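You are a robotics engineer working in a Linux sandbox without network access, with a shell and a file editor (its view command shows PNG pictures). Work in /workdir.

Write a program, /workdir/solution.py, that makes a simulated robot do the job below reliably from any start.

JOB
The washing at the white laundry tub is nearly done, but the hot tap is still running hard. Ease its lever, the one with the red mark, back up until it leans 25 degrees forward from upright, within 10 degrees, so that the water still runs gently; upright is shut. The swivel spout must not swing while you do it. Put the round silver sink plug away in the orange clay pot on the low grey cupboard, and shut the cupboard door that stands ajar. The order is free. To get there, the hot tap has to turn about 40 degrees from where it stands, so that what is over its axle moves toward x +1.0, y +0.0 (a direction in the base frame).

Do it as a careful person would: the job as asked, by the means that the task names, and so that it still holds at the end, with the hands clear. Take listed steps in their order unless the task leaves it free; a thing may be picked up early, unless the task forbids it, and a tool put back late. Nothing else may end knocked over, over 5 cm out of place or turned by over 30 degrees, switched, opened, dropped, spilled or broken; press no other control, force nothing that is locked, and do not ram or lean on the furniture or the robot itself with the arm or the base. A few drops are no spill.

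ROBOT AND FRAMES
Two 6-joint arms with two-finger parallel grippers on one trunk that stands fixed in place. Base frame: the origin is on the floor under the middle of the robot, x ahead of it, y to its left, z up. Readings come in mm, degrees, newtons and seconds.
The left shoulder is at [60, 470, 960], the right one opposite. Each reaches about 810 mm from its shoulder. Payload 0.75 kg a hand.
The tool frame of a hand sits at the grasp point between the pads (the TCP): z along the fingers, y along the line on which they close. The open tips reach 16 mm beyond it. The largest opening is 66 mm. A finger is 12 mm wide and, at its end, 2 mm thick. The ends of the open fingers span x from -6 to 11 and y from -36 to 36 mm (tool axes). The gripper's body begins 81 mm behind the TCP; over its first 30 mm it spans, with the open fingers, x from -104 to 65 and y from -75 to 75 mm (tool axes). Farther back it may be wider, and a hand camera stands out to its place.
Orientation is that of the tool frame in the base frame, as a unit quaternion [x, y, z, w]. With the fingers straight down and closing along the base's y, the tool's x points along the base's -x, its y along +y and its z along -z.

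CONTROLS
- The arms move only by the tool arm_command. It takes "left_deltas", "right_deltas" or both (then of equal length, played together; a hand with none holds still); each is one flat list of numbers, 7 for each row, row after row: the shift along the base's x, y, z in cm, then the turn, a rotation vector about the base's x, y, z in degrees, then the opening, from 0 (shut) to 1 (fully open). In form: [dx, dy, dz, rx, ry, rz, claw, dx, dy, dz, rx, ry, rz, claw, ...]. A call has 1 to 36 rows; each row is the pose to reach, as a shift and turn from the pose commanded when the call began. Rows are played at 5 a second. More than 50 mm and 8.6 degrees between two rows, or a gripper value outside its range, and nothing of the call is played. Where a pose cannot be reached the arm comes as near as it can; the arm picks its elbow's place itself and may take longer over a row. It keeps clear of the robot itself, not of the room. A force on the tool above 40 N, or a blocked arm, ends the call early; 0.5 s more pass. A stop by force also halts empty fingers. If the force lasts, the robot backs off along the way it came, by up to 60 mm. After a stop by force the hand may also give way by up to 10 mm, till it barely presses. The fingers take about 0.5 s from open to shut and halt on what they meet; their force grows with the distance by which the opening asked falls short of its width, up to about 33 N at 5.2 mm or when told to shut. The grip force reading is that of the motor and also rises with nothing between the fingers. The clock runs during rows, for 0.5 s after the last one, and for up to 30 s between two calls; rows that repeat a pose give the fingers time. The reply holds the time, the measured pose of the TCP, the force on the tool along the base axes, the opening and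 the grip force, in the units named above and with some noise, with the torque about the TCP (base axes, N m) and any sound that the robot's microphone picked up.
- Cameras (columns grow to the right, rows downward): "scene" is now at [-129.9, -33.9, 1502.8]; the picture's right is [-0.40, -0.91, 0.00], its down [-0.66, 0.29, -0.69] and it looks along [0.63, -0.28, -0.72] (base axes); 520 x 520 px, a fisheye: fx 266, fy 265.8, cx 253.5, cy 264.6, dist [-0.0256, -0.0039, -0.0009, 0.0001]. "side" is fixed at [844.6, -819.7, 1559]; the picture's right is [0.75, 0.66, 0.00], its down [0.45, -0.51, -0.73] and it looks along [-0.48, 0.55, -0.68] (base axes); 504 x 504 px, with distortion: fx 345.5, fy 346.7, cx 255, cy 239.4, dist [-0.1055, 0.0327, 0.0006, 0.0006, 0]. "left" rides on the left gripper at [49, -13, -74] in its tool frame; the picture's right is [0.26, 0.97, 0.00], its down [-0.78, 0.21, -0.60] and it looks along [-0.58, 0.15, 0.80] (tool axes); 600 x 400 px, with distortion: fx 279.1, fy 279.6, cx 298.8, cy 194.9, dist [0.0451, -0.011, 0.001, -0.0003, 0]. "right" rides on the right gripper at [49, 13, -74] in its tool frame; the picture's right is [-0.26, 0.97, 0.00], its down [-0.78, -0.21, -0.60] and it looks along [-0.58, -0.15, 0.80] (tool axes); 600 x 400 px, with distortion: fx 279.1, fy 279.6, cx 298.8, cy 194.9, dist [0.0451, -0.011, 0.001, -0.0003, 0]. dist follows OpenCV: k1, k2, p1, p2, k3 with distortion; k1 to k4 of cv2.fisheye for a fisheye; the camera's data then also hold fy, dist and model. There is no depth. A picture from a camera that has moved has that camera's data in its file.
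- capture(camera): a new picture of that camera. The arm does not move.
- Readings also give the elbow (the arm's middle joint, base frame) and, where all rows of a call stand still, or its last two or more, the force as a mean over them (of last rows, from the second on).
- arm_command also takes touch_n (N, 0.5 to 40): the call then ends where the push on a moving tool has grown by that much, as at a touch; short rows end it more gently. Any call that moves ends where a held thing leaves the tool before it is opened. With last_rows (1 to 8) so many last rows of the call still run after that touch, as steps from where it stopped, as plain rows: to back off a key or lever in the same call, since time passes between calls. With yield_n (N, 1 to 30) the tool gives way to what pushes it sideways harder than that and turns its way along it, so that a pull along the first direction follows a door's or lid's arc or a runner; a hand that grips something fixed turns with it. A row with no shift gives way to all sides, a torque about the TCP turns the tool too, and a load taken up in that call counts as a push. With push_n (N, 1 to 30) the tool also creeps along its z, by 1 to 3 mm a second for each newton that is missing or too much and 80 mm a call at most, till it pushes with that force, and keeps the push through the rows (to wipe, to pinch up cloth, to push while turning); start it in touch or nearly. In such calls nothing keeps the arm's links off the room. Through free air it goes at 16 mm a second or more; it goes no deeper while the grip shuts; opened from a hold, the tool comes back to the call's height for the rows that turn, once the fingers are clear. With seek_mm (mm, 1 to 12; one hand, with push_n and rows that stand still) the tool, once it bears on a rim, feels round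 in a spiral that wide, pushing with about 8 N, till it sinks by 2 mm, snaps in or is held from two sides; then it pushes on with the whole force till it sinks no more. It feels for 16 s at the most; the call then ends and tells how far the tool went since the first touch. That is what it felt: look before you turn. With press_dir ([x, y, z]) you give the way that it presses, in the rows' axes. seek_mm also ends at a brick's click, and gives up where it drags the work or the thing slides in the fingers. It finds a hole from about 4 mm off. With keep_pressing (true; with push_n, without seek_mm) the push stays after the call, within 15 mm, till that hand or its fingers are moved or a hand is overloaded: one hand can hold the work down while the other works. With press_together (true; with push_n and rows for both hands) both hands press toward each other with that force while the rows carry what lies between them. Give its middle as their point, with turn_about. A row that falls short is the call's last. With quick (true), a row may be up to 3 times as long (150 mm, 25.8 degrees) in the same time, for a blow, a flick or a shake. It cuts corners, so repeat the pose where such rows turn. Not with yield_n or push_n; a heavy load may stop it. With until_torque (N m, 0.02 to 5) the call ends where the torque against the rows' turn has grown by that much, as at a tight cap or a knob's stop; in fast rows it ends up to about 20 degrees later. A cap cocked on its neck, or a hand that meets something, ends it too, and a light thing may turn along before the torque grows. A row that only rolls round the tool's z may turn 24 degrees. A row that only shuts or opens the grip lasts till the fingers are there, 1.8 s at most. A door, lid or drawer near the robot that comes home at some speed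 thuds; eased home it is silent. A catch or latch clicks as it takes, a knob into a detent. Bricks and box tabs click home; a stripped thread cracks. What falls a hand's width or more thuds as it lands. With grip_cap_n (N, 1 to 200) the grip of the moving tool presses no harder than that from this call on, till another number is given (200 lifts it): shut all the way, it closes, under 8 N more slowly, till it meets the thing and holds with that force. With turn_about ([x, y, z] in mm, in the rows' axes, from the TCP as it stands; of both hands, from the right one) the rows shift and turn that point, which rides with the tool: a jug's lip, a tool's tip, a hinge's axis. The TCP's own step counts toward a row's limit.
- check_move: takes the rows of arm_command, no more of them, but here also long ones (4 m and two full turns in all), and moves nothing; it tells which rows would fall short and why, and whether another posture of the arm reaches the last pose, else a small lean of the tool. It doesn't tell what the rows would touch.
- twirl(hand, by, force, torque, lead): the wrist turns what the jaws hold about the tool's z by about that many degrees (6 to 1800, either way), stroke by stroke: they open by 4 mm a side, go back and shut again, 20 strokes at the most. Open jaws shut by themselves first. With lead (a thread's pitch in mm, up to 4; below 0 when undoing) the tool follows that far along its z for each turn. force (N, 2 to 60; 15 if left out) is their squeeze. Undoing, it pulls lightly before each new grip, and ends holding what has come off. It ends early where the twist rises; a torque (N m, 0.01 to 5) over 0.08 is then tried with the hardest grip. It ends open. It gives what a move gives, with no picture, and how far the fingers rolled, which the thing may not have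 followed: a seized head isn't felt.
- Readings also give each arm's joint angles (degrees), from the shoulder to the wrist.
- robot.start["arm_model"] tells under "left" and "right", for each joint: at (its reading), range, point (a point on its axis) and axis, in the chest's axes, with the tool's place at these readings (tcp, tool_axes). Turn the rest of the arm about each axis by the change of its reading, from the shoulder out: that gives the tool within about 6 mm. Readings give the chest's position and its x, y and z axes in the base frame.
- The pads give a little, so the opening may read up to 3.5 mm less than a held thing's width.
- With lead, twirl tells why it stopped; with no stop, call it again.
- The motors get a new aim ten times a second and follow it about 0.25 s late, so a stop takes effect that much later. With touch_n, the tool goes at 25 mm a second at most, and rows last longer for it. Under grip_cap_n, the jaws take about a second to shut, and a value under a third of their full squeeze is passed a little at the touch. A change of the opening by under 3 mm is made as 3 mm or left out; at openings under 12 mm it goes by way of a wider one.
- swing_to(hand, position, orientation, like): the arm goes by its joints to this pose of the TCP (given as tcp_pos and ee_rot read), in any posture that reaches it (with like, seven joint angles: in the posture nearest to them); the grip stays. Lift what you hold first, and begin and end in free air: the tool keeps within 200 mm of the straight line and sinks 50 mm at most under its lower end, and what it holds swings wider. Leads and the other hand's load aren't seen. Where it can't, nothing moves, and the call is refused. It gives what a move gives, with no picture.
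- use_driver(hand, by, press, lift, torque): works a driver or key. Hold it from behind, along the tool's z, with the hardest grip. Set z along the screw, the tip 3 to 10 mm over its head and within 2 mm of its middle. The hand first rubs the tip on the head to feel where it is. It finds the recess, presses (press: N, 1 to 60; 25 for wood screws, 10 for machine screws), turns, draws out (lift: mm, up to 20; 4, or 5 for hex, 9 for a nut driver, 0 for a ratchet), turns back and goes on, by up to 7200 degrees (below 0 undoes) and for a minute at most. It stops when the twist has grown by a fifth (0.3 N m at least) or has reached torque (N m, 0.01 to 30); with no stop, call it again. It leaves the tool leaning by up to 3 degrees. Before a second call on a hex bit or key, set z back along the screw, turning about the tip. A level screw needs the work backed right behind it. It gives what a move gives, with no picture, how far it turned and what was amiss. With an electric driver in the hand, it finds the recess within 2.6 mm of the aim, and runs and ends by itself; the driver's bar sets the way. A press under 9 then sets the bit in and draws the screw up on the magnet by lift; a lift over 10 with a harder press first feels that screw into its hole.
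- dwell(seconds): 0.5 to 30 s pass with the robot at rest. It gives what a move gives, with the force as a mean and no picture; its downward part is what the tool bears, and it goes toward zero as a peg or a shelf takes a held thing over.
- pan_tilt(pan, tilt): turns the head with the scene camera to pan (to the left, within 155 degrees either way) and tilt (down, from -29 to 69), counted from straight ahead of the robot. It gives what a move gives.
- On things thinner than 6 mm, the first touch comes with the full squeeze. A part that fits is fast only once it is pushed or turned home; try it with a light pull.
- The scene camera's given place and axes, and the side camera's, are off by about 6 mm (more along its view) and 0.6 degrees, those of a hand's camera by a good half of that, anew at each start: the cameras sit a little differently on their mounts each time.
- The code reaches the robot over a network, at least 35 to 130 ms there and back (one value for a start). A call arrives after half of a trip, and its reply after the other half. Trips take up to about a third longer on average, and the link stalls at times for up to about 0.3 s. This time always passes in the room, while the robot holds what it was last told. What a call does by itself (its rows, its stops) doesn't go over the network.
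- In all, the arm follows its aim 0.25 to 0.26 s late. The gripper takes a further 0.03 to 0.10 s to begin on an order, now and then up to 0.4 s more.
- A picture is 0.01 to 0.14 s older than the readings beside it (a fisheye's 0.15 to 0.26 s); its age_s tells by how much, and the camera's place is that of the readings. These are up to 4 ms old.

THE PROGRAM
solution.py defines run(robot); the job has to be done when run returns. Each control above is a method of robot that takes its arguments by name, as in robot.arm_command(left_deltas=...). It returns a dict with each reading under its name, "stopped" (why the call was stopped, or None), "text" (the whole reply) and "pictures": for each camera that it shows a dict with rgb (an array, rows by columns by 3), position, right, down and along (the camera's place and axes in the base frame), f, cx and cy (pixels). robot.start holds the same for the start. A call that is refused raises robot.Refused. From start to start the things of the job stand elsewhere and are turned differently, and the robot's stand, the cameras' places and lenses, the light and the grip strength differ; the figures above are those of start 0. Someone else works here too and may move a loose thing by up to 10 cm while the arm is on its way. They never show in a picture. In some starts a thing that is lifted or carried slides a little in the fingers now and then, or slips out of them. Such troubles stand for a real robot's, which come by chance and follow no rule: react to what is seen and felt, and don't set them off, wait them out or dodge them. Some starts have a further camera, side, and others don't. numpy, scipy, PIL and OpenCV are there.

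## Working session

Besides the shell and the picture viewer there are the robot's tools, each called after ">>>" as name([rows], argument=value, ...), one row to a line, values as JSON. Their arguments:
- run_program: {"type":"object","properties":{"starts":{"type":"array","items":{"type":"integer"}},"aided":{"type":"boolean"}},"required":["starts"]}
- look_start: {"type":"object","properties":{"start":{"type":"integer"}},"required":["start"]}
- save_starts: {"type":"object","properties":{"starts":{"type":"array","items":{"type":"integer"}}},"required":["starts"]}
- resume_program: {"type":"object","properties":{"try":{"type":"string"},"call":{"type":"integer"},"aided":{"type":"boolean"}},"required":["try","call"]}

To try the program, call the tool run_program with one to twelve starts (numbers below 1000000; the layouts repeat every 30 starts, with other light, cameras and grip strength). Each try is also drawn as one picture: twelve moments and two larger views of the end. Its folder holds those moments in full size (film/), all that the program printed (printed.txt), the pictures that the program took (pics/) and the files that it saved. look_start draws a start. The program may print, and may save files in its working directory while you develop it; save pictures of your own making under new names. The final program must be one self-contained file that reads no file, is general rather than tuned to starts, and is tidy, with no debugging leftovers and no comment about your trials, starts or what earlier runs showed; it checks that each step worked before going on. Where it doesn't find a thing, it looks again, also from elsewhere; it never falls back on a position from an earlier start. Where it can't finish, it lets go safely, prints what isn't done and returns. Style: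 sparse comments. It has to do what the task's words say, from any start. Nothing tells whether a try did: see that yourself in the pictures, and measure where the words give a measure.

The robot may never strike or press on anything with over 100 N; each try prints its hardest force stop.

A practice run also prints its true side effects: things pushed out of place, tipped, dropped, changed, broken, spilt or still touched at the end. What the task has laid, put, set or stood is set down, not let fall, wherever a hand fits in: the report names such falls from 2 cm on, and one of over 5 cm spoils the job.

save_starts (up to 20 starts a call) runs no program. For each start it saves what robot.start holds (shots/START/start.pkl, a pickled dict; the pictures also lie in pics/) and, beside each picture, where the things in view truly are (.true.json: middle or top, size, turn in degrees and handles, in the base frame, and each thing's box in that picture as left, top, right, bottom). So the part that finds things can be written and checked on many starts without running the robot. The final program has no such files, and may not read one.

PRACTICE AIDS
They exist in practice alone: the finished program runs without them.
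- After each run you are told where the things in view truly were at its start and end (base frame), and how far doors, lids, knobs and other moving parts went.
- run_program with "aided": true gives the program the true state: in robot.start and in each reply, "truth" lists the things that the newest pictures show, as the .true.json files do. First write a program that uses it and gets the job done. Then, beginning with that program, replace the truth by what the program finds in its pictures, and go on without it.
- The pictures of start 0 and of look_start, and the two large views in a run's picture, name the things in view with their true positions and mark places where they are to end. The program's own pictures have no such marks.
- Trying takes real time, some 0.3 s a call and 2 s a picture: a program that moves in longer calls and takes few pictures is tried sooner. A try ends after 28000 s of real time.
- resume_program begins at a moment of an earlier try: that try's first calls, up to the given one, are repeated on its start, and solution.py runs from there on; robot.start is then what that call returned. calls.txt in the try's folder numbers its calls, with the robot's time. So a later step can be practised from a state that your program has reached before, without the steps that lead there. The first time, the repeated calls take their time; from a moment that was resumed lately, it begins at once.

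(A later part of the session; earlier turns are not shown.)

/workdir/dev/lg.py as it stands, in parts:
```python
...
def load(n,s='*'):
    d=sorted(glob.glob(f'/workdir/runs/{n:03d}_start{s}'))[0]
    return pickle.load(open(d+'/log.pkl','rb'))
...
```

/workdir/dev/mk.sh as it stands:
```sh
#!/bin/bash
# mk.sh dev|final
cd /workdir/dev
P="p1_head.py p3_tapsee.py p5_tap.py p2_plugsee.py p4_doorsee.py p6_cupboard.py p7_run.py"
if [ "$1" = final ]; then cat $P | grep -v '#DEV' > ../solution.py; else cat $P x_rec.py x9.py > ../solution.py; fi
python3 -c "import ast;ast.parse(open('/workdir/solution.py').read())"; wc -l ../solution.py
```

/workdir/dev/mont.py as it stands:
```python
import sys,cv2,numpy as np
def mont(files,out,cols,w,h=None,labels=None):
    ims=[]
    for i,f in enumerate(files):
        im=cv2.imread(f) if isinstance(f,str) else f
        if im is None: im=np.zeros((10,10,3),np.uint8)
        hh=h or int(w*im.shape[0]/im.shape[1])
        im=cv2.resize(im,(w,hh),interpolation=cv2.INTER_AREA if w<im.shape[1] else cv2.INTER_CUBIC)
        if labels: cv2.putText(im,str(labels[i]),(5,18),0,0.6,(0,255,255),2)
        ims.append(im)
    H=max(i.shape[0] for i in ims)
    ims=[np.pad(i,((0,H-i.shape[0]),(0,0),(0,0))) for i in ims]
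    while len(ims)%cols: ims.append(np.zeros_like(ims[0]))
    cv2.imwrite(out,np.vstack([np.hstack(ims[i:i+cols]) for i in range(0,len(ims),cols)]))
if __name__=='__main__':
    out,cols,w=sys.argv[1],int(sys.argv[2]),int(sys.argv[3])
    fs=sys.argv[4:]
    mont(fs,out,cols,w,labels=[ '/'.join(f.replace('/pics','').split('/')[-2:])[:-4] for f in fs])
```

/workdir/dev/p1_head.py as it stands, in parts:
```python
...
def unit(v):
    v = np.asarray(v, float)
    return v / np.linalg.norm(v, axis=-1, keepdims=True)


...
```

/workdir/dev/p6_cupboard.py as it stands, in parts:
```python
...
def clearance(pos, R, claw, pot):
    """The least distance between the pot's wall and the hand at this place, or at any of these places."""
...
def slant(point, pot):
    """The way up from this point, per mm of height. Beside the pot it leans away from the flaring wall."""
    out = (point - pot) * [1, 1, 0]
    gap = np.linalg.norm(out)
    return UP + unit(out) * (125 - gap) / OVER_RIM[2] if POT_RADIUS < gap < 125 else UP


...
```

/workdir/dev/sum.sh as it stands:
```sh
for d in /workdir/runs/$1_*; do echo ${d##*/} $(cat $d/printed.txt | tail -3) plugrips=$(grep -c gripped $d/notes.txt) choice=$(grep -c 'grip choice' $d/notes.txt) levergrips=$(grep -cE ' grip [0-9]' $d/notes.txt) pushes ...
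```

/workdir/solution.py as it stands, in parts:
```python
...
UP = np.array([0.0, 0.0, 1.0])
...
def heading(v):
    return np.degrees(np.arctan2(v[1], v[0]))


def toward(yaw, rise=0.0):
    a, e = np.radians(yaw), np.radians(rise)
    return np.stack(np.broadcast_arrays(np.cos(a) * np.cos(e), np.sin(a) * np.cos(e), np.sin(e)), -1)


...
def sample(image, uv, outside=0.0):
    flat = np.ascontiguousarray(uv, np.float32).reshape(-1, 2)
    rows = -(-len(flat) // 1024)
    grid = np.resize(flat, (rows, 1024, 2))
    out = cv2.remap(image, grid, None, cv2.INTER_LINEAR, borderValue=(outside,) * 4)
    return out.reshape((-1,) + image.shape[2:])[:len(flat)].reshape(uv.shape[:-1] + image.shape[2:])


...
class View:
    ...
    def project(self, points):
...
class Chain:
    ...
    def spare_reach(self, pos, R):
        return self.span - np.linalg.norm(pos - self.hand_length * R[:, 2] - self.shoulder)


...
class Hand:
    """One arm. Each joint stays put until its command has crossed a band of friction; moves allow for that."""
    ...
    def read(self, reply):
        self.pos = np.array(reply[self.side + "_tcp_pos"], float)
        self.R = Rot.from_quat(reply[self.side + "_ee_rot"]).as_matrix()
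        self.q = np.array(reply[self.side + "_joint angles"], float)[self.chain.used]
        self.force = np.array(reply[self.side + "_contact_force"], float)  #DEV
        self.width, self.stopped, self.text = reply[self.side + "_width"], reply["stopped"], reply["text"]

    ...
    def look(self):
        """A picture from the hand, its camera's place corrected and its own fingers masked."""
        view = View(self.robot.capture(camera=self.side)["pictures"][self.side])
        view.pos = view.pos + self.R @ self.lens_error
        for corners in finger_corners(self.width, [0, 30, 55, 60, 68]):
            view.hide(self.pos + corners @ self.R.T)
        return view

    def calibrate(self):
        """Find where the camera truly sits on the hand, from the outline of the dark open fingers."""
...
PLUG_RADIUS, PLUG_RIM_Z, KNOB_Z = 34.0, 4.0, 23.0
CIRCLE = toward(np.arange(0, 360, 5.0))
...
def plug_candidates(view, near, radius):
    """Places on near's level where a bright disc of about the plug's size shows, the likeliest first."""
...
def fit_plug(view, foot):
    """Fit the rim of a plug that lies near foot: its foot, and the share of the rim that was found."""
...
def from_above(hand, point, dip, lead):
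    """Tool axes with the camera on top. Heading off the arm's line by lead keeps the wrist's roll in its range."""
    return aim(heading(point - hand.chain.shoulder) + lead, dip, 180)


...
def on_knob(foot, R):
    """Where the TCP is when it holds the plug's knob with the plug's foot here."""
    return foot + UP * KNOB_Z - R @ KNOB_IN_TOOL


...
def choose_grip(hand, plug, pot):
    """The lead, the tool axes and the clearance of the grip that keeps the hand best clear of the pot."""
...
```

>>> run_program(starts=[200,201,202,203,204,205,206,207], aided=true)

```text
start 200: the program crashed; ended at 50 s after 35 calls; force stops 0; side effects: sink drain plug is still touched; picture: runs/026_start200/film.png
truly, at the start (base frame, mm): hot tap middle [815.0, -416.0, 919.0], turned to 65.0 degrees (shut 0.0, open 85.0); plug middle [578.0, 179.0, 813.0], turned -17.0 degrees; clay pot middle [570.0, 28.0, 858.0], turned -180.0 degrees; right low cupboard door middle [391.0, 46.0, 441.0], turned to 25.0 degrees (shut 0.0, open 108.0); tap spout middle [756.0, -480.0, 1130.0], turned to 0.0 degrees (shut 0.0, open 60.0); sponge middle [570.0, -82.0, 816.0]
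truly, at the end (base frame, mm): hot tap middle [815.0, -416.0, 919.0], turned to 65.0 degrees (shut 0.0, open 85.0); plug middle [577.0, 179.0, 944.0], turned -17.0 degrees; clay pot middle [570.0, 28.0, 858.0], turned -180.0 degrees; right low cupboard door middle [476.0, 61.0, 441.0], turned to -0.0 degrees (shut 0.0, open 108.0); tap spout middle [756.0, -480.0, 1130.0], turned to 0.0 degrees (shut 0.0, open 60.0); scrubbing brush middle [753.0, 138.0, 842.0], turned -180.0 degrees; sponge middle [570.0, -82.0, 816.0]; microfibre cloth middle [679.0, 429.0, 803.0], its own corners [[849.0, 595.0, 803.0], [525.0, 597.0, 804.0], [517.0, 274.0, 803.0], [840.0, 272.0, 805.0]], 100% lying open
truly, parts that move: hot tap turns from 0 (shut) to 85 (open) degrees: 65 at the start, 65 to 65 on the way, 65 at the end; right low cupboard door turns from 0 (shut) to 108 (open) degrees: 25 at the start, -0 to 25 on the way, -0 at the end; tap spout turns from 0 (shut) to 60 (open) degrees: 0 at the start, 0 to 0 on the way, 0 at the end; left low cupboard door turns from 0 (shut) to 108 (open) degrees: 0 at the start, 0 to 0 on the way, 0 at the end
Traceback (most recent call last):
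  File "solution.py", line 1036, in run
    job(Rec(robot))
    ~~~^^^^^^^^^^^^
  File "solution.py", line 1021, in job
    left.swing(on_knob(place + 160 * slant(place, pot), R), R)
    ~~~~~~~~~~^^^^^^^^^^^^^^^^^^^^^^^^^^^^^^^^^^^^^^^^^^^^^^^^
  File "solution.py", line 251, in swing
    self.read(self.robot.swing_to(hand=self.side, position=[float(v) for v in pos],
              ~~~~~~~~~~~~~~~~~~~^^^^^^^^^^^^^^^^^^^^^^^^^^^^^^^^^^^^^^^^^^^^^^^^^^
  File "solution.py", line 992, in g
    r = f(**kw); LOG.append((name, kw, r, self.tag)); return r
Refused: it found no way there; nothing moved

start 201: the program ran to its end; ended at 112 s after 75 calls; force stops 0; side effects: none; picture: runs/026_start201/film.png
truly, at the start (base frame, mm): hot tap middle [815.0, -417.0, 919.0], turned to 65.0 degrees (shut 0.0, open 85.0); plug middle [644.0, 198.0, 813.0], turned -156.0 degrees; clay pot middle [608.0, 60.0, 858.0], turned 180.0 degrees; right low cupboard door middle [391.0, 46.0, 441.0], turned to 25.0 degrees (shut 0.0, open 108.0); tap spout middle [756.0, -480.0, 1130.0], turned to 0.0 degrees (shut 0.0, open 60.0)
truly, at the end (base frame, mm): hot tap middle [815.0, -417.0, 919.0], turned to 65.0 degrees (shut 0.0, open 85.0); plug middle [608.0, 60.0, 821.0], turned -169.0 degrees; clay pot middle [608.0, 60.0, 858.0], turned 180.0 degrees; right low cupboard door middle [476.0, 61.0, 441.0], turned to -0.0 degrees (shut 0.0, open 108.0); tap spout middle [756.0, -480.0, 1130.0], turned to 0.0 degrees (shut 0.0, open 60.0); sponge middle [608.0, -50.0, 816.0]
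truly, parts that move: hot tap turns from 0 (shut) to 85 (open) degrees: 65 at the start, 65 to 65 on the way, 65 at the end; right low cupboard door turns from 0 (shut) to 108 (open) degrees: 25 at the start, -0 to 25 on the way, -0 at the end; tap spout turns from 0 (shut) to 60 (open) degrees: 0 at the start, 0 to 0 on the way, 0 at the end

start 202: the program crashed; ended at 53 s after 36 calls; force stops 0; side effects: sink drain plug is still touched; picture: runs/026_start202/film.png
truly, at the start (base frame, mm): hot tap middle [815.0, -417.0, 919.0], turned to 65.0 degrees (shut 0.0, open 85.0); plug middle [519.0, 205.0, 813.0], turned -93.0 degrees; clay pot middle [609.0, 60.0, 858.0], turned 180.0 degrees; right low cupboard door middle [391.0, 46.0, 441.0], turned to 25.0 degrees (shut 0.0, open 108.0); tap spout middle [756.0, -480.0, 1130.0], turned to 0.0 degrees (shut 0.0, open 60.0); sponge middle [609.0, -50.0, 816.0]
truly, at the end (base frame, mm): hot tap middle [815.0, -417.0, 919.0], turned to 65.0 degrees (shut 0.0, open 85.0); plug middle [517.0, 207.0, 947.0], turned -92.0 degrees; clay pot middle [609.0, 60.0, 858.0], turned 180.0 degrees; right low cupboard door middle [476.0, 61.0, 441.0], turned to 0.0 degrees (shut 0.0, open 108.0); tap spout middle [756.0, -480.0, 1130.0], turned to 0.0 degrees (shut 0.0, open 60.0); sponge middle [609.0, -50.0, 816.0]; scrubbing brush middle [792.0, 170.0, 842.0], turned 180.0 degrees; microfibre cloth middle [679.0, 429.0, 803.0], its own corners [[849.0, 594.0, 803.0], [525.0, 596.0, 804.0], [517.0, 273.0, 803.0], [840.0, 271.0, 805.0]], 100% lying open
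truly, parts that move: hot tap turns from 0 (shut) to 85 (open) degrees: 65 at the start, 65 to 65 on the way, 65 at the end; right low cupboard door turns from 0 (shut) to 108 (open) degrees: 25 at the start, 0 to 25 on the way, 0 at the end; tap spout turns from 0 (shut) to 60 (open) degrees: 0 at the start, 0 to 0 on the way, 0 at the end
Traceback (most recent call last):
  File "solution.py", line 1036, in run
    job(Rec(robot))
    ~~~^^^^^^^^^^^^
  File "solution.py", line 1021, in job
    left.swing(on_knob(place + 160 * slant(place, pot), R), R)
    ~~~~~~~~~~^^^^^^^^^^^^^^^^^^^^^^^^^^^^^^^^^^^^^^^^^^^^^^^^
  File "solution.py", line 251, in swing
    self.read(self.robot.swing_to(hand=self.side, position=[float(v) for v in pos],
              ~~~~~~~~~~~~~~~~~~~^^^^^^^^^^^^^^^^^^^^^^^^^^^^^^^^^^^^^^^^^^^^^^^^^^
  File "solution.py", line 992, in g
    r = f(**kw); LOG.append((name, kw, r, self.tag)); return r
Refused: it found no way there; nothing moved

start 203: the program ran to its end; ended at 97 s after 62 calls; force stops 0; side effects: none; picture: runs/026_start203/film.png
truly, at the start (base frame, mm): hot tap middle [815.0, -467.0, 919.0], turned to 65.0 degrees (shut 0.0, open 85.0); plug middle [570.0, 135.0, 813.0], turned 178.0 degrees; clay pot middle [546.0, 10.0, 858.0], turned 180.0 degrees; right low cupboard door middle [391.0, -4.0, 441.0], turned to 25.0 degrees (shut 0.0, open 108.0); tap spout middle [756.0, -530.0, 1130.0], turned to 0.0 degrees (shut 0.0, open 60.0); sponge middle [546.0, -100.0, 816.0]
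truly, at the end (base frame, mm): hot tap middle [815.0, -467.0, 919.0], turned to 65.0 degrees (shut 0.0, open 85.0); plug middle [489.0, 70.0, 813.0], turned 166.0 degrees; clay pot middle [546.0, 10.0, 858.0], turned 180.0 degrees; right low cupboard door middle [476.0, 11.0, 441.0], turned to 0.0 degrees (shut 0.0, open 108.0); tap spout middle [756.0, -530.0, 1130.0], turned to 0.0 degrees (shut 0.0, open 60.0); sponge middle [546.0, -100.0, 816.0]
truly, parts that move: hot tap turns from 0 (shut) to 85 (open) degrees: 65 at the start, 65 to 65 on the way, 65 at the end; right low cupboard door turns from 0 (shut) to 108 (open) degrees: 25 at the start, 0 to 25 on the way, 0 at the end; tap spout turns from 0 (shut) to 60 (open) degrees: 0 at the start, 0 to 0 on the way, 0 at the end; left low cupboard door turns from 0 (shut) to 108 (open) degrees: 0 at the start, 0 to 0 on the way, 0 at the end
failed the plug is out of reach

start 204: the program crashed; ended at 82 s after 64 calls; force stops 0; side effects: sink drain plug is still touched; picture: runs/026_start204/film.png
truly, at the start (base frame, mm): hot tap middle [815.0, -467.0, 919.0], turned to 65.0 degrees (shut 0.0, open 85.0); plug middle [545.0, 131.0, 813.0], turned 150.0 degrees; clay pot middle [570.0, -21.0, 858.0], turned 180.0 degrees; right low cupboard door middle [391.0, -4.0, 441.0], turned to 25.0 degrees (shut 0.0, open 108.0); tap spout middle [756.0, -530.0, 1130.0], turned to 0.0 degrees (shut 0.0, open 60.0); sponge middle [570.0, -131.0, 816.0]
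truly, at the end (base frame, mm): hot tap middle [815.0, -467.0, 919.0], turned to 65.0 degrees (shut 0.0, open 85.0); plug middle [542.0, 132.0, 946.0], turned 156.0 degrees; clay pot middle [570.0, -21.0, 858.0], turned 180.0 degrees; right low cupboard door middle [476.0, 11.0, 441.0], turned to 0.0 degrees (shut 0.0, open 108.0); tap spout middle [756.0, -530.0, 1130.0], turned to 0.0 degrees (shut 0.0, open 60.0); scrubbing brush middle [753.0, 89.0, 842.0], turned 180.0 degrees; sponge middle [570.0, -131.0, 816.0]; microfibre cloth middle [679.0, 379.0, 803.0], its own corners [[849.0, 544.0, 803.0], [525.0, 546.0, 804.0], [517.0, 223.0, 803.0], [840.0, 221.0, 805.0]], 100% lying open
truly, parts that move: hot tap turns from 0 (shut) to 85 (open) degrees: 65 at the start, 65 to 65 on the way, 65 at the end; right low cupboard door turns from 0 (shut) to 108 (open) degrees: 25 at the start, 0 to 25 on the way, 0 at the end; tap spout turns from 0 (shut) to 60 (open) degrees: 0 at the start, 0 to 0 on the way, 0 at the end; left low cupboard door turns from 0 (shut) to 108 (open) degrees: 0 at the start, 0 to 0 on the way, 0 at the end
Traceback (most recent call last):
  File "solution.py", line 1036, in run
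    job(Rec(robot))
    ~~~^^^^^^^^^^^^
  File "solution.py", line 1021, in job
    left.swing(on_knob(place + 160 * slant(place, pot), R), R)
    ~~~~~~~~~~^^^^^^^^^^^^^^^^^^^^^^^^^^^^^^^^^^^^^^^^^^^^^^^^
  File "solution.py", line 251, in swing
    self.read(self.robot.swing_to(hand=self.side, position=[float(v) for v in pos],
              ~~~~~~~~~~~~~~~~~~~^^^^^^^^^^^^^^^^^^^^^^^^^^^^^^^^^^^^^^^^^^^^^^^^^^
  File "solution.py", line 992, in g
    r = f(**kw); LOG.append((name, kw, r, self.tag)); return r
Refused: it found no way there; nothing moved

start 205: the program crashed; ended at 41 s after 28 calls; force stops 0; side effects: none; picture: runs/026_start205/film.png
truly, at the start (base frame, mm): hot tap middle [815.0, -417.0, 919.0], turned to 65.0 degrees (shut 0.0, open 85.0); plug middle [671.0, 194.0, 813.0], turned 130.0 degrees; clay pot middle [640.0, 60.0, 858.0], turned 180.0 degrees; right low cupboard door middle [391.0, 46.0, 441.0], turned to 25.0 degrees (shut 0.0, open 108.0); tap spout middle [756.0, -480.0, 1130.0], turned to 0.0 degrees (shut 0.0, open 60.0)
truly, at the end (base frame, mm): hot tap middle [815.0, -417.0, 919.0], turned to 65.0 degrees (shut 0.0, open 85.0); plug middle [719.0, 134.0, 813.0], turned 130.0 degrees; clay pot middle [640.0, 60.0, 858.0], turned 180.0 degrees; right low cupboard door middle [476.0, 61.0, 441.0], turned to 0.0 degrees (shut 0.0, open 108.0); tap spout middle [756.0, -480.0, 1130.0], turned to 0.0 degrees (shut 0.0, open 60.0); scrubbing brush middle [821.0, 170.0, 842.0], turned 180.0 degrees; microfibre cloth middle [679.0, 429.0, 803.0], its own corners [[849.0, 594.0, 803.0], [525.0, 596.0, 804.0], [517.0, 273.0, 803.0], [840.0, 271.0, 805.0]], 100% lying open; sponge middle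 [640.0, -50.0, 816.0]
truly, parts that move: hot tap turns from 0 (shut) to 85 (open) degrees: 65 at the start, 65 to 65 on the way, 65 at the end; right low cupboard door turns from 0 (shut) to 108 (open) degrees: 25 at the start, 0 to 25 on the way, 0 at the end; tap spout turns from 0 (shut) to 60 (open) degrees: 0 at the start, 0 to 0 on the way, 0 at the end
Traceback (most recent call last):
  File "solution.py", line 1036, in run
    job(Rec(robot))
    ~~~^^^^^^^^^^^^
  File "solution.py", line 1009, in job
    got = grip_plug(left, plug, pot)
  File "solution.py", line 849, in grip_plug
    lead, R, planned = choose_grip(hand, plug, pot)
                       ~~~~~~~~~~~^^^^^^^^^^^^^^^^^
  File "solution.py", line 840, in choose_grip
    raise Failed("the plug is out of reach")
<run_path>.Failed: the plug is out of reach

start 206: the program ran to its end; ended at 105 s after 76 calls; force stops 0; side effects: none; picture: runs/026_start206/film.png
truly, at the start (base frame, mm): hot tap middle [815.0, -417.0, 919.0], turned to 65.0 degrees (shut 0.0, open 85.0); plug middle [638.0, 192.0, 813.0], turned 0.0 degrees; clay pot middle [628.0, 60.0, 858.0], turned 180.0 degrees; right low cupboard door middle [391.0, 46.0, 441.0], turned to 25.0 degrees (shut 0.0, open 108.0); tap spout middle [756.0, -480.0, 1130.0], turned to 0.0 degrees (shut 0.0, open 60.0)
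truly, at the end (base frame, mm): hot tap middle [815.0, -417.0, 919.0], turned to 65.0 degrees (shut 0.0, open 85.0); plug middle [628.0, 59.0, 821.0], turned -10.0 degrees; clay pot middle [628.0, 60.0, 858.0], turned -180.0 degrees; right low cupboard door middle [476.0, 61.0, 441.0], turned to 0.0 degrees (shut 0.0, open 108.0); tap spout middle [756.0, -480.0, 1130.0], turned to 0.0 degrees (shut 0.0, open 60.0)
truly, parts that move: hot tap turns from 0 (shut) to 85 (open) degrees: 65 at the start, 65 to 65 on the way, 65 at the end; right low cupboard door turns from 0 (shut) to 108 (open) degrees: 25 at the start, 0 to 25 on the way, 0 at the end; tap spout turns from 0 (shut) to 60 (open) degrees: 0 at the start, 0 to 0 on the way, 0 at the end

start 207: the program crashed; ended at 50 s after 35 calls; force stops 0; side effects: sink drain plug is still touched; picture: runs/026_start207/film.png
truly, at the start (base frame, mm): hot tap middle [815.0, -417.0, 919.0], turned to 65.0 degrees (shut 0.0, open 85.0); plug middle [574.0, 209.0, 813.0], turned 46.0 degrees; clay pot middle [628.0, 60.0, 858.0], turned 180.0 degrees; right low cupboard door middle [391.0, 46.0, 441.0], turned to 25.0 degrees (shut 0.0, open 108.0); tap spout middle [756.0, -480.0, 1130.0], turned to 0.0 degrees (shut 0.0, open 60.0)
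truly, at the end (base frame, mm): hot tap middle [815.0, -417.0, 919.0], turned to 65.0 degrees (shut 0.0, open 85.0); plug middle [573.0, 210.0, 943.0], turned 46.0 degrees; clay pot middle [628.0, 60.0, 858.0], turned 180.0 degrees; right low cupboard door middle [476.0, 61.0, 441.0], turned to 0.0 degrees (shut 0.0, open 108.0); tap spout middle [756.0, -480.0, 1130.0], turned to 0.0 degrees (shut 0.0, open 60.0); scrubbing brush middle [811.0, 170.0, 842.0], turned 180.0 degrees; microfibre cloth middle [679.0, 429.0, 803.0], its own corners [[849.0, 594.0, 803.0], [525.0, 596.0, 804.0], [517.0, 273.0, 803.0], [840.0, 271.0, 805.0]], 100% lying open; sponge middle [628.0, -50.0, 816.0]
truly, parts that move: hot tap turns from 0 (shut) to 85 (open) degrees: 65 at the start, 65 to 65 on the way, 65 at the end; right low cupboard door turns from 0 (shut) to 108 (open) degrees: 25 at the start, 0 to 25 on the way, 0 at the end; tap spout turns from 0 (shut) to 60 (open) degrees: 0 at the start, 0 to 0 on the way, 0 at the end
Traceback (most recent call last):
  File "solution.py", line 1036, in run
    job(Rec(robot))
    ~~~^^^^^^^^^^^^
  File "solution.py", line 1021, in job
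    left.swing(on_knob(place + 160 * slant(place, pot), R), R)
    ~~~~~~~~~~^^^^^^^^^^^^^^^^^^^^^^^^^^^^^^^^^^^^^^^^^^^^^^^^
  File "solution.py", line 251, in swing
    self.read(self.robot.swing_to(hand=self.side, position=[float(v) for v in pos],
              ~~~~~~~~~~~~~~~~~~~^^^^^^^^^^^^^^^^^^^^^^^^^^^^^^^^^^^^^^^^^^^^^^^^^^
  File "solution.py", line 992, in g
    r = f(**kw); LOG.append((name, kw, r, self.tag)); return r
Refused: it found no way there; nothing moved
```

```bash
cd /workdir/dev; ./mk.sh dev; for s in 201 203 205 206; do echo == $s; grep -E "survey the plug|grip choice|approach|gripped|short|plug lost|PLACE|NOW| pot " /workdir/runs/026_start$s/notes.txt | sed -E 's/\] (-?[0-9]+) \[[^|]*/] room \1/; s/None (-?[0-9]+) \[[^|]*/None room \1/' | cut -c1-150 | tail -16; done
cat > g8.py <<'E'
import sys,pickle,numpy as np,time
sys.path.insert(0,'/workdir')
import solution as S
L=pickle.load(open('/workdir/runs/024_start10088/log.pkl','rb'))
class Rb: start=L[0][2]
h=S.Hand(Rb,'left'); c=h.chain
print(c.span,c.hand_length,c.shoulder,c.limits)
for dip in (30,36,40,43,46,52):
    row=[]
    for z in (0,60,133,160):
        for r in range(900,500,-2):
            p=np.r_[c.shoulder[:2]+r*S.toward(-28)[:2],800+z]
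            R=S.from_above(h,p,dip,12)
            if c.spare_reach(S.on_knob(p,R),R)>8: break
        row.append(r)
    print(dip,row)
E
python3 g8.py
```

```text
1022 ../solution.py
== 201
36 PLACE 82 135 [556.3 112.9 798.3] 22.057183283457988 | tap=65.0 door=-0.0 plug=[645. 198. 815.]/1  pot=[608.  60. 858.]
40 pot [611.2 60.3 798.3] (-1, 117, 0.99) | tap=65.0 door=-0.0 plug=[522. 152. 949.]/4  pot=[608.  60. 858.]
45 NOW STOW | tap=65.0 door=-0.0 plug=[557. 118. 813.]  pot=[608.  60. 858.]
47 survey the plug [616.7 87.1 802.2] [558.6 143.6 802.2] | tap=65.0 door=-0.0 plug=[557. 118. 813.]  pot=[608.  60. 858.]
47 grip choice (27.942321542650554, -12, 46, 21.142321542650556) | tap=65.0 door=-0.0 plug=[557. 118. 813.]  pot=[608.  60. 858.]
49 approach 110 [555.1 114.6 797.5] None room 6| tap=65.0 door=-0.0 plug=[557. 118. 813.]  pot=[608.  60. 858.]
50 grip choice (15.657076596997163, 12, 46, 8.857076596997164) | tap=65.0 door=-0.0 plug=[557. 118. 813.]  pot=[608.  60. 858.]
52 approach 110 [557. 112.7 798.4] [613.7 57. 798.4] room 18| tap=65.0 door=-0.0 plug=[557. 118. 813.]  pot=[608.  60. 858.]
54 approach 50 [556.2 111.7 799. ] [611.1 58.1 799. ] room 15| tap=65.0 door=-0.0 plug=[557. 118. 813.]  pot=[608.  60. 858.]
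56 approach 18 [555.6 113.2 799. ] [610.2 59.3 799. ] room 15| tap=65.0 door=-0.0 plug=[557. 118. 813.]  pot=[608.  60. 858.]
58 approach 0 [555.4 114.1 798.5] None room 16| tap=65.0 door=-0.0 plug=[557. 118. 813.]  pot=[608.  60. 858.]
60 approach 0 [555.5 114.2 798.6] None room 16| tap=65.0 door=-0.0 plug=[557. 118. 813.]  pot=[608.  60. 858.]
62 gripped 19.0 | tap=65.0 door=-0.0 plug=[557. 119. 814.]  pot=[608.  60. 858.]
65 pot [606.1 55.4 798.6] (0, 186, 0.98) | tap=65.0 door=-0.0 plug=[609.  63. 947.]/4  pot=[608.  60. 858.]
67 pot [605.8 56.9 798.6] (1, 191, 0.99) | tap=65.0 door=-0.0 plug=[606.  59. 917.]/4  pot=[608.  60. 858.]
69 pot [606.8 57.1 798.6] (0, 143, 0.99) | tap=65.0 door=-0.0 plug=[605.  60. 896.]/4  pot=[608.  60. 858.]
== 203
31 approach 0 [569.4 137.2 795.9] None room 30| tap=65.0 door=0.0 plug=[570. 135. 813.]  pot=[546.  10. 858.]
33 gripped 19.3 | tap=65.0 door=0.0 plug=[570. 134. 814.]  pot=[546.  10. 858.]
33 grip choice (27.705908577593277, -12, 46, 20.90590857759328) | tap=65.0 door=0.0 plug=[570. 134. 814.]  pot=[546.  10. 858.]
33 PLACE 82 135 [490.5 66.9 795.9] 20.90590857759328 | tap=65.0 door=0.0 plug=[570. 134. 814.]  pot=[546.  10. 858.]
37 pot [546.4 12.8 795.9] (-3, 111, 0.98) | tap=65.0 door=0.0 plug=[454. 100. 952.]/9  pot=[546.  10. 858.]
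42 NOW STOW | tap=65.0 door=0.0 plug=[489.  70. 813.]  pot=[546.  10. 858.]
44 survey the plug [548.2 33.1 790.8] [487.1 93.9 790.8] | tap=65.0 door=0.0 plug=[489.  70. 813.]  pot=[546.  10. 858.]
44 grip choice (30.599999999999998, -12, 46, 25.246648318892664) | tap=65.0 door=0.0 plug=[489.  70. 813.]  pot=[546.  10. 858.]
46 approach 110 [481.8 70.4 792.1] None room 11| tap=65.0 door=0.0 plug=[489.  70. 813.]  pot=[546.  10. 858.]
47 grip choice (22.192329752616768, 12, 46, 16.59232975261677) | tap=65.0 door=0.0 plug=[489.  70. 813.]  pot=[546.  10. 858.]
49 approach 110 [490.4 80.1 789.7] [553.6 21.9 789.7] room 25| tap=65.0 door=0.0 plug=[489.  70. 813.]  pot=[546.  10. 858.]
51 approach 50 [492.4 78.6 793.3] [555.9 21. 793.3] room 25| tap=65.0 door=0.0 plug=[489.  70. 813.]  pot=[546.  10. 858.]
53 approach 18 [495.3 78.5 796.2] None room 22| tap=65.0 door=0.0 plug=[489.  70. 813.]  pot=[546.  10. 858.]
55 approach 0 [497.1 78.2 798.3] None room 21| tap=65.0 door=0.0 plug=[489.  70. 813.]  pot=[546.  10. 858.]
57 plug lost 0 | tap=65.0 door=0.0 plug=[489.  70. 813.]  pot=[546.  10. 858.]
61 survey the plug None [840.3 383.4 790.8] | tap=65.0 door=0.0 plug=[489.  70. 813.]  pot=[546.  10. 858.]
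== 205
21 survey the plug [642.4 53. 795.6] [675. 187.3 795.6] | tap=65.0 door=0.0 plug=[671. 194. 813.]  pot=[640.  60. 858.]
21 grip choice (32.199999999999996, -12, 46, 36.2898964341485) | tap=65.0 door=0.0 plug=[671. 194. 813.]  pot=[640.  60. 858.]
23 approach 110 [673.8 195.6 797.8] [639.3 61.1 797.8] room 36| tap=65.0 door=0.0 plug=[671. 194. 813.]  pot=[640.  60. 858.]
25 approach 50 [673.1 195.2 797.3] [637.1 65.6 797.3] room 31| tap=65.0 door=0.0 plug=[671. 194. 813.]  pot=[640.  60. 858.]
27 approach 18 [715.2 138.8 797.3] [638. 62.3 797.3] room -4| tap=65.0 door=0.0 plug=[716. 138. 813.]  pot=[640.  60. 858.]
== 206
38 gripped 19.1 | tap=65.0 door=0.0 plug=[638. 190. 815.]/2  pot=[628.  60. 858.]
38 grip choice (29.28825991507466, -12, 46, 22.088259915074662) | tap=65.0 door=0.0 plug=[638. 190. 815.]/2  pot=[628.  60. 858.]
38 PLACE 82 135 [555.8 117. 792.8] 22.088259915074662 | tap=65.0 door=0.0 plug=[638. 190. 815.]/2  pot=[628.  60. 858.]
42 pot [614.4 58.3 792.8] (4, 93, 0.99) | tap=65.0 door=0.0 plug=[526. 162. 951.]/5  pot=[628.  60. 858.]
47 NOW STOW | tap=65.0 door=0.0 plug=[566. 131. 813.]  pot=[628.  60. 858.]
49 survey the plug [645.8 61.4 818.7] [585.2 136.8 818.7] | tap=65.0 door=0.0 plug=[566. 131. 813.]  pot=[628.  60. 858.]
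49 grip choice (33.4, -12, 52, 25.9758526502314) | tap=65.0 door=0.0 plug=[566. 131. 813.]  pot=[628.  60. 858.]
51 approach 110 [566.4 142.8 784.9] [622.3 58.6 784.9] room 30| tap=65.0 door=0.0 plug=[566. 131. 813.]  pot=[628.  60. 858.]
53 approach 50 [561. 131.2 785.4] None room 24| tap=65.0 door=0.0 plug=[566. 131. 813.]  pot=[628.  60. 858.]
55 approach 18 [560.1 125. 790.3] None room 21| tap=65.0 door=0.0 plug=[566. 131. 813.]  pot=[628.  60. 858.]
57 approach 0 [559.1 122.4 791.8] None room 20| tap=65.0 door=0.0 plug=[566. 131. 813.]  pot=[628.  60. 858.]
59 approach 0 [559.2 121.5 792.6] None room 19| tap=65.0 door=0.0 plug=[566. 131. 813.]  pot=[628.  60. 858.]
61 gripped 19.1 | tap=65.0 door=0.0 plug=[569. 133. 814.]/1  pot=[628.  60. 858.]
65 pot [626.5 59. 792.6] (-2, 178, 0.98) | tap=65.0 door=0.0 plug=[626.  67. 947.]/5  pot=[628.  60. 858.]
67 pot [624.8 57.8 792.6] (0, 168, 0.99) | tap=65.0 door=0.0 plug=[632.  66. 921.]/5  pot=[628.  60. 858.]
69 pot [624. 55. 792.6] (-2, 128, 0.99) | tap=65.0 door=0.0 plug=[630.  64. 902.]/5  pot=[628.  60. 858.]
605.8741645527264 199.71702481260812 [ 59.8 470.1 959.9] [[-175.  175.]
 [-104.   70.]
 [   2.  178.]
 [-175.  175.]
 [-105.  126.]
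 [-175.  175.]]
30 [770, 770, 764, 758]
36 [760, 758, 748, 742]
40 [752, 750, 738, 732]
43 [744, 742, 730, 722]
46 [738, 734, 720, 712]
52 [722, 716, 700, 692]
```

```bash
cd /workdir/dev; python3 - <<'E'
import pickle,numpy as np,cv2,glob
from mont import mont
L=pickle.load(open('/workdir/runs/026_start203/log.pkl','rb'))
ims=[np.ascontiguousarray(L[i][2]['pictures']['left']['rgb'][...,::-1]) for i in (55,57,61)]
L=pickle.load(open('/workdir/runs/026_start205/log.pkl','rb'))
ims+=[np.ascontiguousarray(L[i][2]['pictures']['left']['rgb'][...,::-1]) for i in (27,)]
f=sorted(glob.glob('/workdir/runs/026_start205/film/*'))
print(f)
ims+=[cv2.resize(cv2.imread(x),(600,400)) for x in f[-2:]]
mont(ims,'m1.png',3,560,labels=['203:55','203:57','203:61','205:27','film','film'])
E
ls /workdir/shots | tr '\n' ' '; python3 -c "
import json;print(json.dumps(json.load(open('/workdir/shots/3/pics/000_scene.true.json')))[:1500])"
```

```text
['/workdir/runs/026_start205/film/00_0s.png', '/workdir/runs/026_start205/film/01_6s.png', '/workdir/runs/026_start205/film/02_6s.png', '/workdir/runs/026_start205/film/03_13s.png', '/workdir/runs/026_start205/film/04_19s.png', '/workdir/runs/026_start205/film/05_19s.png', '/workdir/runs/026_start205/film/06_25s.png', '/workdir/runs/026_start205/film/07_25s.png', '/workdir/runs/026_start205/film/08_32s.png', '/workdir/runs/026_start205/film/09_37s.png', '/workdir/runs/026_start205/film/10_37s.png', '/workdir/runs/026_start205/film/11_41s.png']
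0 1 10 11 12 13 14 15 16 17 18 19 2 3 4 5 6 7 8 9 {"time_s": 0.0, "things": [{"name": "hot tap", "centre": [815.0, -416.0, 919.0], "handles": [[775.0, -408.0, 938.0]], "moves": "turns", "axis": [0.0, -1.0, 0.0], "pivot": [834.0, -439.0, 910.0], "now": 65.0, "shut_open": [0.0, 85.0], "box": [414, 167, 423, 176]}, {"name": "plug", "centre": [562.0, 185.0, 813.0], "size": [68.0, 68.0, 27.0], "yaw": -149.0, "tilt": 0, "foot_top_z": [800.0, 827.0], "handles": [[562.0, 185.0, 822.0]], "box": [255, 188, 273, 200]}, {"name": "clay pot", "centre": [626.0, 60.0, 858.0], "size": [124.0, 124.0, 116.0], "yaw": -180.0, "tilt": 0, "foot_top_z": [800.0, 915.0], "box": [286, 158, 323, 198]}, {"name": "right low cupboard door", "centre": [391.0, 46.0, 441.0], "handles": [[284.0, 164.0, 670.0]], "moves": "turns", "axis": [0.0, 0.0, 1.0], "pivot": [467.0, -138.0, 440.0], "now": 25.0, "shut_open": [0.0, 108.0], "box": [231, 229, 348, 301]}, {"name": "tap spout", "centre": [756.0, -480.0, 1130.0], "handles": [[644.0, -480.0, 1093.0]], "moves": "turns", "axis": [0.0, 0.0, 1.0], "pivot": [834.0, -480.0, 950.0], "now": 0.0, "shut_open": [0.0, 60.0], "box": [417, 109, 479, 183]}]}
```

View /workdir/dev/m1.png

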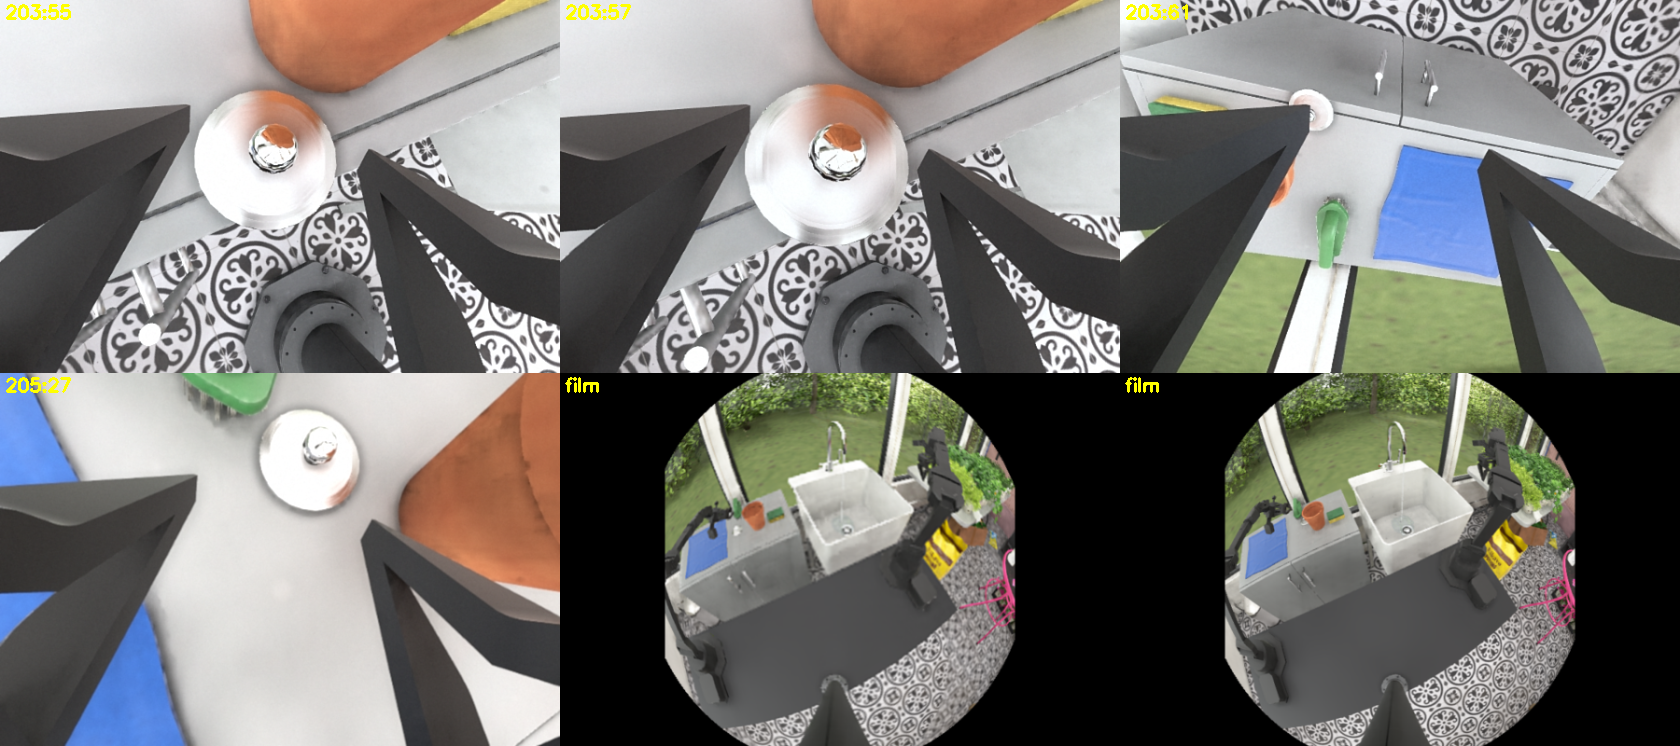

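```bash
cd /workdir/dev; cat > g9.py <<'E'
import sys,pickle,numpy as np,time
sys.path.insert(0,'/workdir')
import solution as S
from solution import *
S.note=lambda *a:None
L=pickle.load(open('/workdir/runs/026_start203/log.pkl','rb'))
class Rb:
    start=L[0][2]; i=1
    def capture(s,camera): return L[s.i][2]
rb=Rb(); h=S.Hand(rb,'left'); h.calibrate(); print(h.lens_error)
def at(i):
    j=i
    while 'left_tcp_pos' not in L[j][2]: j-=1
    h.read(L[j][2]); rb.i=i; return h.look()
for i,near,rad in ((55,[495.3,78.5,796.2],150),(57,[497.1,78.2,798.3],150),(61,[548.2,33.1,790.8],380)):
    v=at(i); near=np.array(near)
    c=plug_candidates(v,near,rad); print(i,np.round(v.votes[:5],2))
    for g in c:
        foot,share=fit_plug(v,g)
        face = v.project(foot + UP * PLUG_RIM_Z + CIRCLE * np.array([18, 23, 28])[:, None, None])
        dark, bright = np.percentile(sample(v.rgb.max(2), face), [20, 80])
        print('  ',g,foot,round(share,2),dark,bright,v.project(foot))
E
python3 g9.py
python3 - <<'E'
import glob,json,re,numpy as np
out={}
for s in range(20):
    T={}
    for f in glob.glob(f'/workdir/shots/{s}/pics/*.true.json'):
        for t in json.load(open(f))['things']: T[t['name']]=t
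    out[s]=(T['plug']['centre'][:2],T['clay pot']['centre'][:2],T['right low cupboard door']['centre'][1]-46)
    print(s,out[s],[ (k,T[k]['centre'],T[k].get('size')) for k in T if 'brush' in k])
E
```

```text
[-1.7  0.8  2.8]
55 [0.7]
   [495.3  78.5 796.2] [497.   78.2 798.4] 0.64 199.1796875 254.888671875 [286.4 171.6]
57 [0.6]
   [495.1  80.2 798.3] [495.4  77.9 792.6] 0.39 189.125 252.60546875 [288.2 183.8]
61 [0.6 0.5 0.5 0.5]
   [486.2  85.1 790.8] [489.2  84.8 786.8] 0.62 85.546875 247.828125 [205.4 117.7]
   [838.2 313.1 790.8] [1009.   349.1  665.5] 0.42 219.0 225.76953125 [293.8 283.5]
   [836.2 343.1 790.8] [1050.3  405.8  631.5] 0.49 220.951171875 226.25 [307.6 284.9]
   [836.2 377.1 790.8] [1005.4  432.4  666.5] 0.43 218.12890625 226.69921875 [320.2 287.1]
0 ([646.0, 213.0], [614.0, 60.0], 0.0) []
1 ([513.0, 110.0], [634.0, 10.0], -50.0) []
2 ([618.0, 199.0], [591.0, 60.0], 0.0) []
3 ([562.0, 185.0], [626.0, 60.0], 0.0) []
4 ([547.0, 200.0], [570.0, 27.0], 0.0) []
5 ([556.0, 146.0], [584.0, 19.0], -50.0) []
6 ([542.0, 191.0], [614.0, 60.0], 0.0) []
7 ([630.0, 192.0], [595.0, 60.0], 0.0) []
8 ([547.0, 193.0], [602.0, 60.0], 0.0) []
9 ([538.0, 201.0], [638.0, 60.0], 0.0) []
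10 ([624.0, 188.0], [592.0, 60.0], 0.0) []
11 ([520.0, 193.0], [570.0, 74.0], 50.0) []
12 ([629.0, 133.0], [586.0, 10.0], -50.0) []
13 ([525.0, 200.0], [531.0, 60.0], 0.0) []
14 ([602.0, 172.0], [618.0, 60.0], 0.0) []
15 ([571.0, 183.0], [549.0, 60.0], 0.0) []
16 ([618.0, 193.0], [602.0, 60.0], 0.0) []
17 ([561.0, 206.0], [533.0, 60.0], 0.0) []
18 ([527.0, 188.0], [618.0, 60.0], 0.0) []
19 ([571.0, 270.0], [547.0, 110.0], 50.0) []
```

```bash
cd /workdir/dev; nproc; cat > g10.py <<'E'
import sys,pickle,numpy as np,time,glob,json
from multiprocessing import Pool
sys.path.insert(0,'/workdir')
import solution as S
from solution import *
S.note=lambda *a:None
L=pickle.load(open('/workdir/runs/024_start10088/log.pkl','rb'))
class Rb: start=L[0][2]
h=S.Hand(Rb,'left')
lay=[]
for s in range(20):
    T={}
    for f in glob.glob(f'/workdir/shots/{s}/pics/*.true.json'):
        for t in json.load(open(f))['things']: T[t['name']]=t
    lay.append((T['plug']['centre'][:2],T['clay pot']['centre'][:2],T['right low cupboard door']['centre'][1]-46))
lay+=[((578,179),(570,28),0),((644,198),(608,60),0),((519,205),(609,60),0),((570,135),(546,10),-50),((545,131),(570,-21),-50),((671,194),(640,60),0),((638,192),(628,60),0),((574,209),(628,60),0),((569,256),(570,84),50)]
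rng=np.random.default_rng(0)
cases=[]
for plug,pot,off in lay:
    n=0
    while n<14:
        p=np.array(plug)+rng.uniform(50,100)*toward(rng.uniform(0,360))[:2]
        b=np.array(pot)+[183,110]
        db=np.hypot(max(abs(p[0]-b[0])-85,0),max(abs(p[1]-b[1])-25,0))
        if p[0]<510 or p[1]>273+off-34 or np.linalg.norm(p-pot)<78 or db<36: continue
        cases.append((np.r_[p,800],np.r_[pot,800.])); n+=1
def one(c):
    plug,pot=c
    r=np.linalg.norm((plug-h.chain.shoulder)[:2])
    try:
        lead,R,room=choose_grip(h,plug,pot)[:3]
        return r,room,h.chain.spare_reach(on_knob(plug,R),R)
    except Failed: return r,-99,-99
if __name__=='__main__':
    with Pool(8) as P: o=np.array(P.map(one,cases))
    print(len(o),'unreachable',(o[:,1]==-99).sum(),'blocked',((o[:,1]>-99)&(o[:,1]<4)).sum(),'tight',((o[:,1]>=4)&(o[:,1]<10)).sum())
    print(np.histogram(o[:,0],[0,650,670,690,700,712,725,738,750,800]))
    for c,x in zip(cases,o):
        if x[1]<4:
            d=c[0]-c[1]; print(c[0][:2].round(),c[1][:2],'d',round(np.linalg.norm(d)),'b',round(heading(d)),x.round())
E
time python3 g10.py
```

```text
2
406 unreachable 7 blocked 13 tight 4
(array([348,  26,  20,   4,   2,   2,   3,   1,   0]), array([  0, 650, 670, 690, 700, 712, 725, 738, 750, 800]))
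[737. 232.] [614.  60.] d 212 b 55 [718. -99. -99.]
[663. 138.] [614.  60.] d 93 b 58 [688.   3.  45.]
[652. 137.] [591.  60.] d 98 b 52 [679.   0.  54.]
[654. 112.] [591.  60.] d 82 b 40 [694.  -4.  53.]
[624.  89.] [584.  19.] d 80 b 60 [681.  -1.  53.]
[641. 133.] [595.  60.] d 87 b 58 [672.   0.  62.]
[652. 132.] [592.  60.] d 94 b 50 [682.  -4.  65.]
[632. 130.] [592.  60.] d 81 b 60 [666.  -4.  64.]
[630. 129.] [592.  60.] d 79 b 61 [665.  -4.  66.]
[643. 139.] [592.  60.] d 94 b 57 [671.   4.  63.]
[674.  49.] [586.  10.] d 96 b 24 [745. -99. -99.]
[645.  70.] [586.  10.] d 85 b 46 [709. -99. -99.]
[655.  53.] [586.  10.] d 81 b 32 [727. -99. -99.]
[681. 117.] [618.  60.] d 85 b 42 [714. -99. -99.]
[676. 140.] [618.  60.] d 99 b 54 [699.  -4.  47.]
[607. 121.] [549.  60.] d 85 b 46 [649.  -4.  81.]
[611. 108.] [549.  60.] d 78 b 38 [659.  -4.  87.]
[631. 112.] [549.  60.] d 97 b 33 [674.  -4.  73.]
[706. 119.] [640.  60.] d 89 b 41 [736. -99. -99.]
[700. 117.] [640.  60.] d 83 b 44 [731. -99. -99.]
real	0m57.105s
user	1m14.931s
sys	0m35.157s
```

```bash
cd /workdir/dev; cat > g11.py <<'E'
from g10 import *
bad=[((737,232),(614,60)),((663,138),(614,60)),((652,137),(591,60)),((654,112),(591,60)),((624,89),(584,19)),((641,133),(595,60)),((652,132),(592,60)),((632,130),(592,60)),((630,129),(592,60)),((643,139),(592,60)),((674,49),(586,10)),((645,70),(586,10)),((655,53),(586,10)),((681,117),(618,60)),((676,140),(618,60)),((607,121),(549,60)),((611,108),(549,60)),((631,112),(549,60)),((706,119),(640,60)),((700,117),(640,60)),((719,134),(640,60))]
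def within(p,R,m):
    p=p.copy()
    while h.chain.spare_reach(p,R)<m: p[:2]-=2*unit(p[:2]-h.chain.shoulder[:2])
    return p
def best(plug,pot,claw,m):
    o=[]
    for lead in (-12,12,-20,-30,-40,-50,-60):
        for dip in (44,48,52,58,64):
            R=from_above(h,plug,dip,lead)
            sp=h.chain.spare_reach(on_knob(plug,R),R)
            if sp<m: continue
            way=np.array([within(on_knob(plug+k*slant(plug,pot),R),R,m) for k in range(0,130,8)])
            o.append((round(min(clearance(way,R,claw,pot),15)),round(sp),lead,dip))
    return max(o) if o else None
for plug,pot in bad:
    plug=np.r_[plug,800.];pot=np.r_[pot,800.];d=plug-pot
    print(plug[:2],round(np.linalg.norm(d)),round(heading(d)),best(plug,pot,1.0,10),best(plug,pot,0.55,10),best(plug,pot,0.55,20))
E
python3 g11.py
```

```text
[737. 232.] 211 54 (15, 34, 12, 44) (15, 34, 12, 44) (15, 34, 12, 44)
[663. 138.] 92 58 (14, 24, -40, 44) (15, 42, -30, 44) (15, 42, -30, 44)
[652. 137.] 98 52 (15, 33, -40, 44) (15, 51, -30, 44) (15, 51, -30, 44)
[654. 112.] 82 40 (-4, 58, 12, 44) (3, 19, -40, 44) (-4, 58, 12, 44)
[624.  89.] 81 60 (11, 10, -50, 44) (15, 10, -50, 44) (14, 32, -40, 44)
[641. 133.] 86 58 (13, 19, -50, 44) (15, 40, -40, 44) (15, 40, -40, 44)
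[652. 132.] 94 50 (12, 31, -40, 44) (15, 31, -40, 44) (15, 31, -40, 44)
[632. 130.] 81 60 (9, 25, -50, 44) (15, 25, -50, 44) (15, 25, -50, 44)
[630. 129.] 79 61 (8, 26, -50, 44) (14, 26, -50, 44) (14, 26, -50, 44)
[643. 139.] 94 57 (15, 42, -40, 44) (15, 60, -30, 44) (15, 60, -30, 44)
[674.  49.] 96 24 None None None
[645.  70.] 84 45 (-3, 22, -30, 44) (4, 22, -30, 44) (4, 22, -30, 44)
[655.  53.] 81 32 (-4, 25, 12, 44) (-4, 25, 12, 44) (-4, 25, 12, 44)
[681. 117.] 85 42 (-4, 37, 12, 44) (-2, 16, -30, 44) (-4, 37, 12, 44)
[676. 140.] 99 54 (15, 14, -40, 44) (15, 32, -30, 44) (15, 32, -30, 44)
[607. 121.] 84 46 (12, 14, -60, 48) (15, 41, -50, 44) (15, 41, -50, 44)
[611. 108.] 78 38 (-1, 31, -50, 44) (8, 31, -50, 44) (8, 31, -50, 44)
[631. 112.] 97 32 (10, 17, -50, 44) (15, 17, -50, 44) (9, 38, -40, 44)
[706. 119.] 89 42 (-4, 16, 12, 44) (-4, 16, 12, 44) None
[700. 117.] 83 44 (-4, 20, 12, 44) (-4, 20, 12, 44) (-4, 20, 12, 44)
[719. 134.] 108 43 (-4, 12, 12, 44) (-4, 12, 12, 44) None
```

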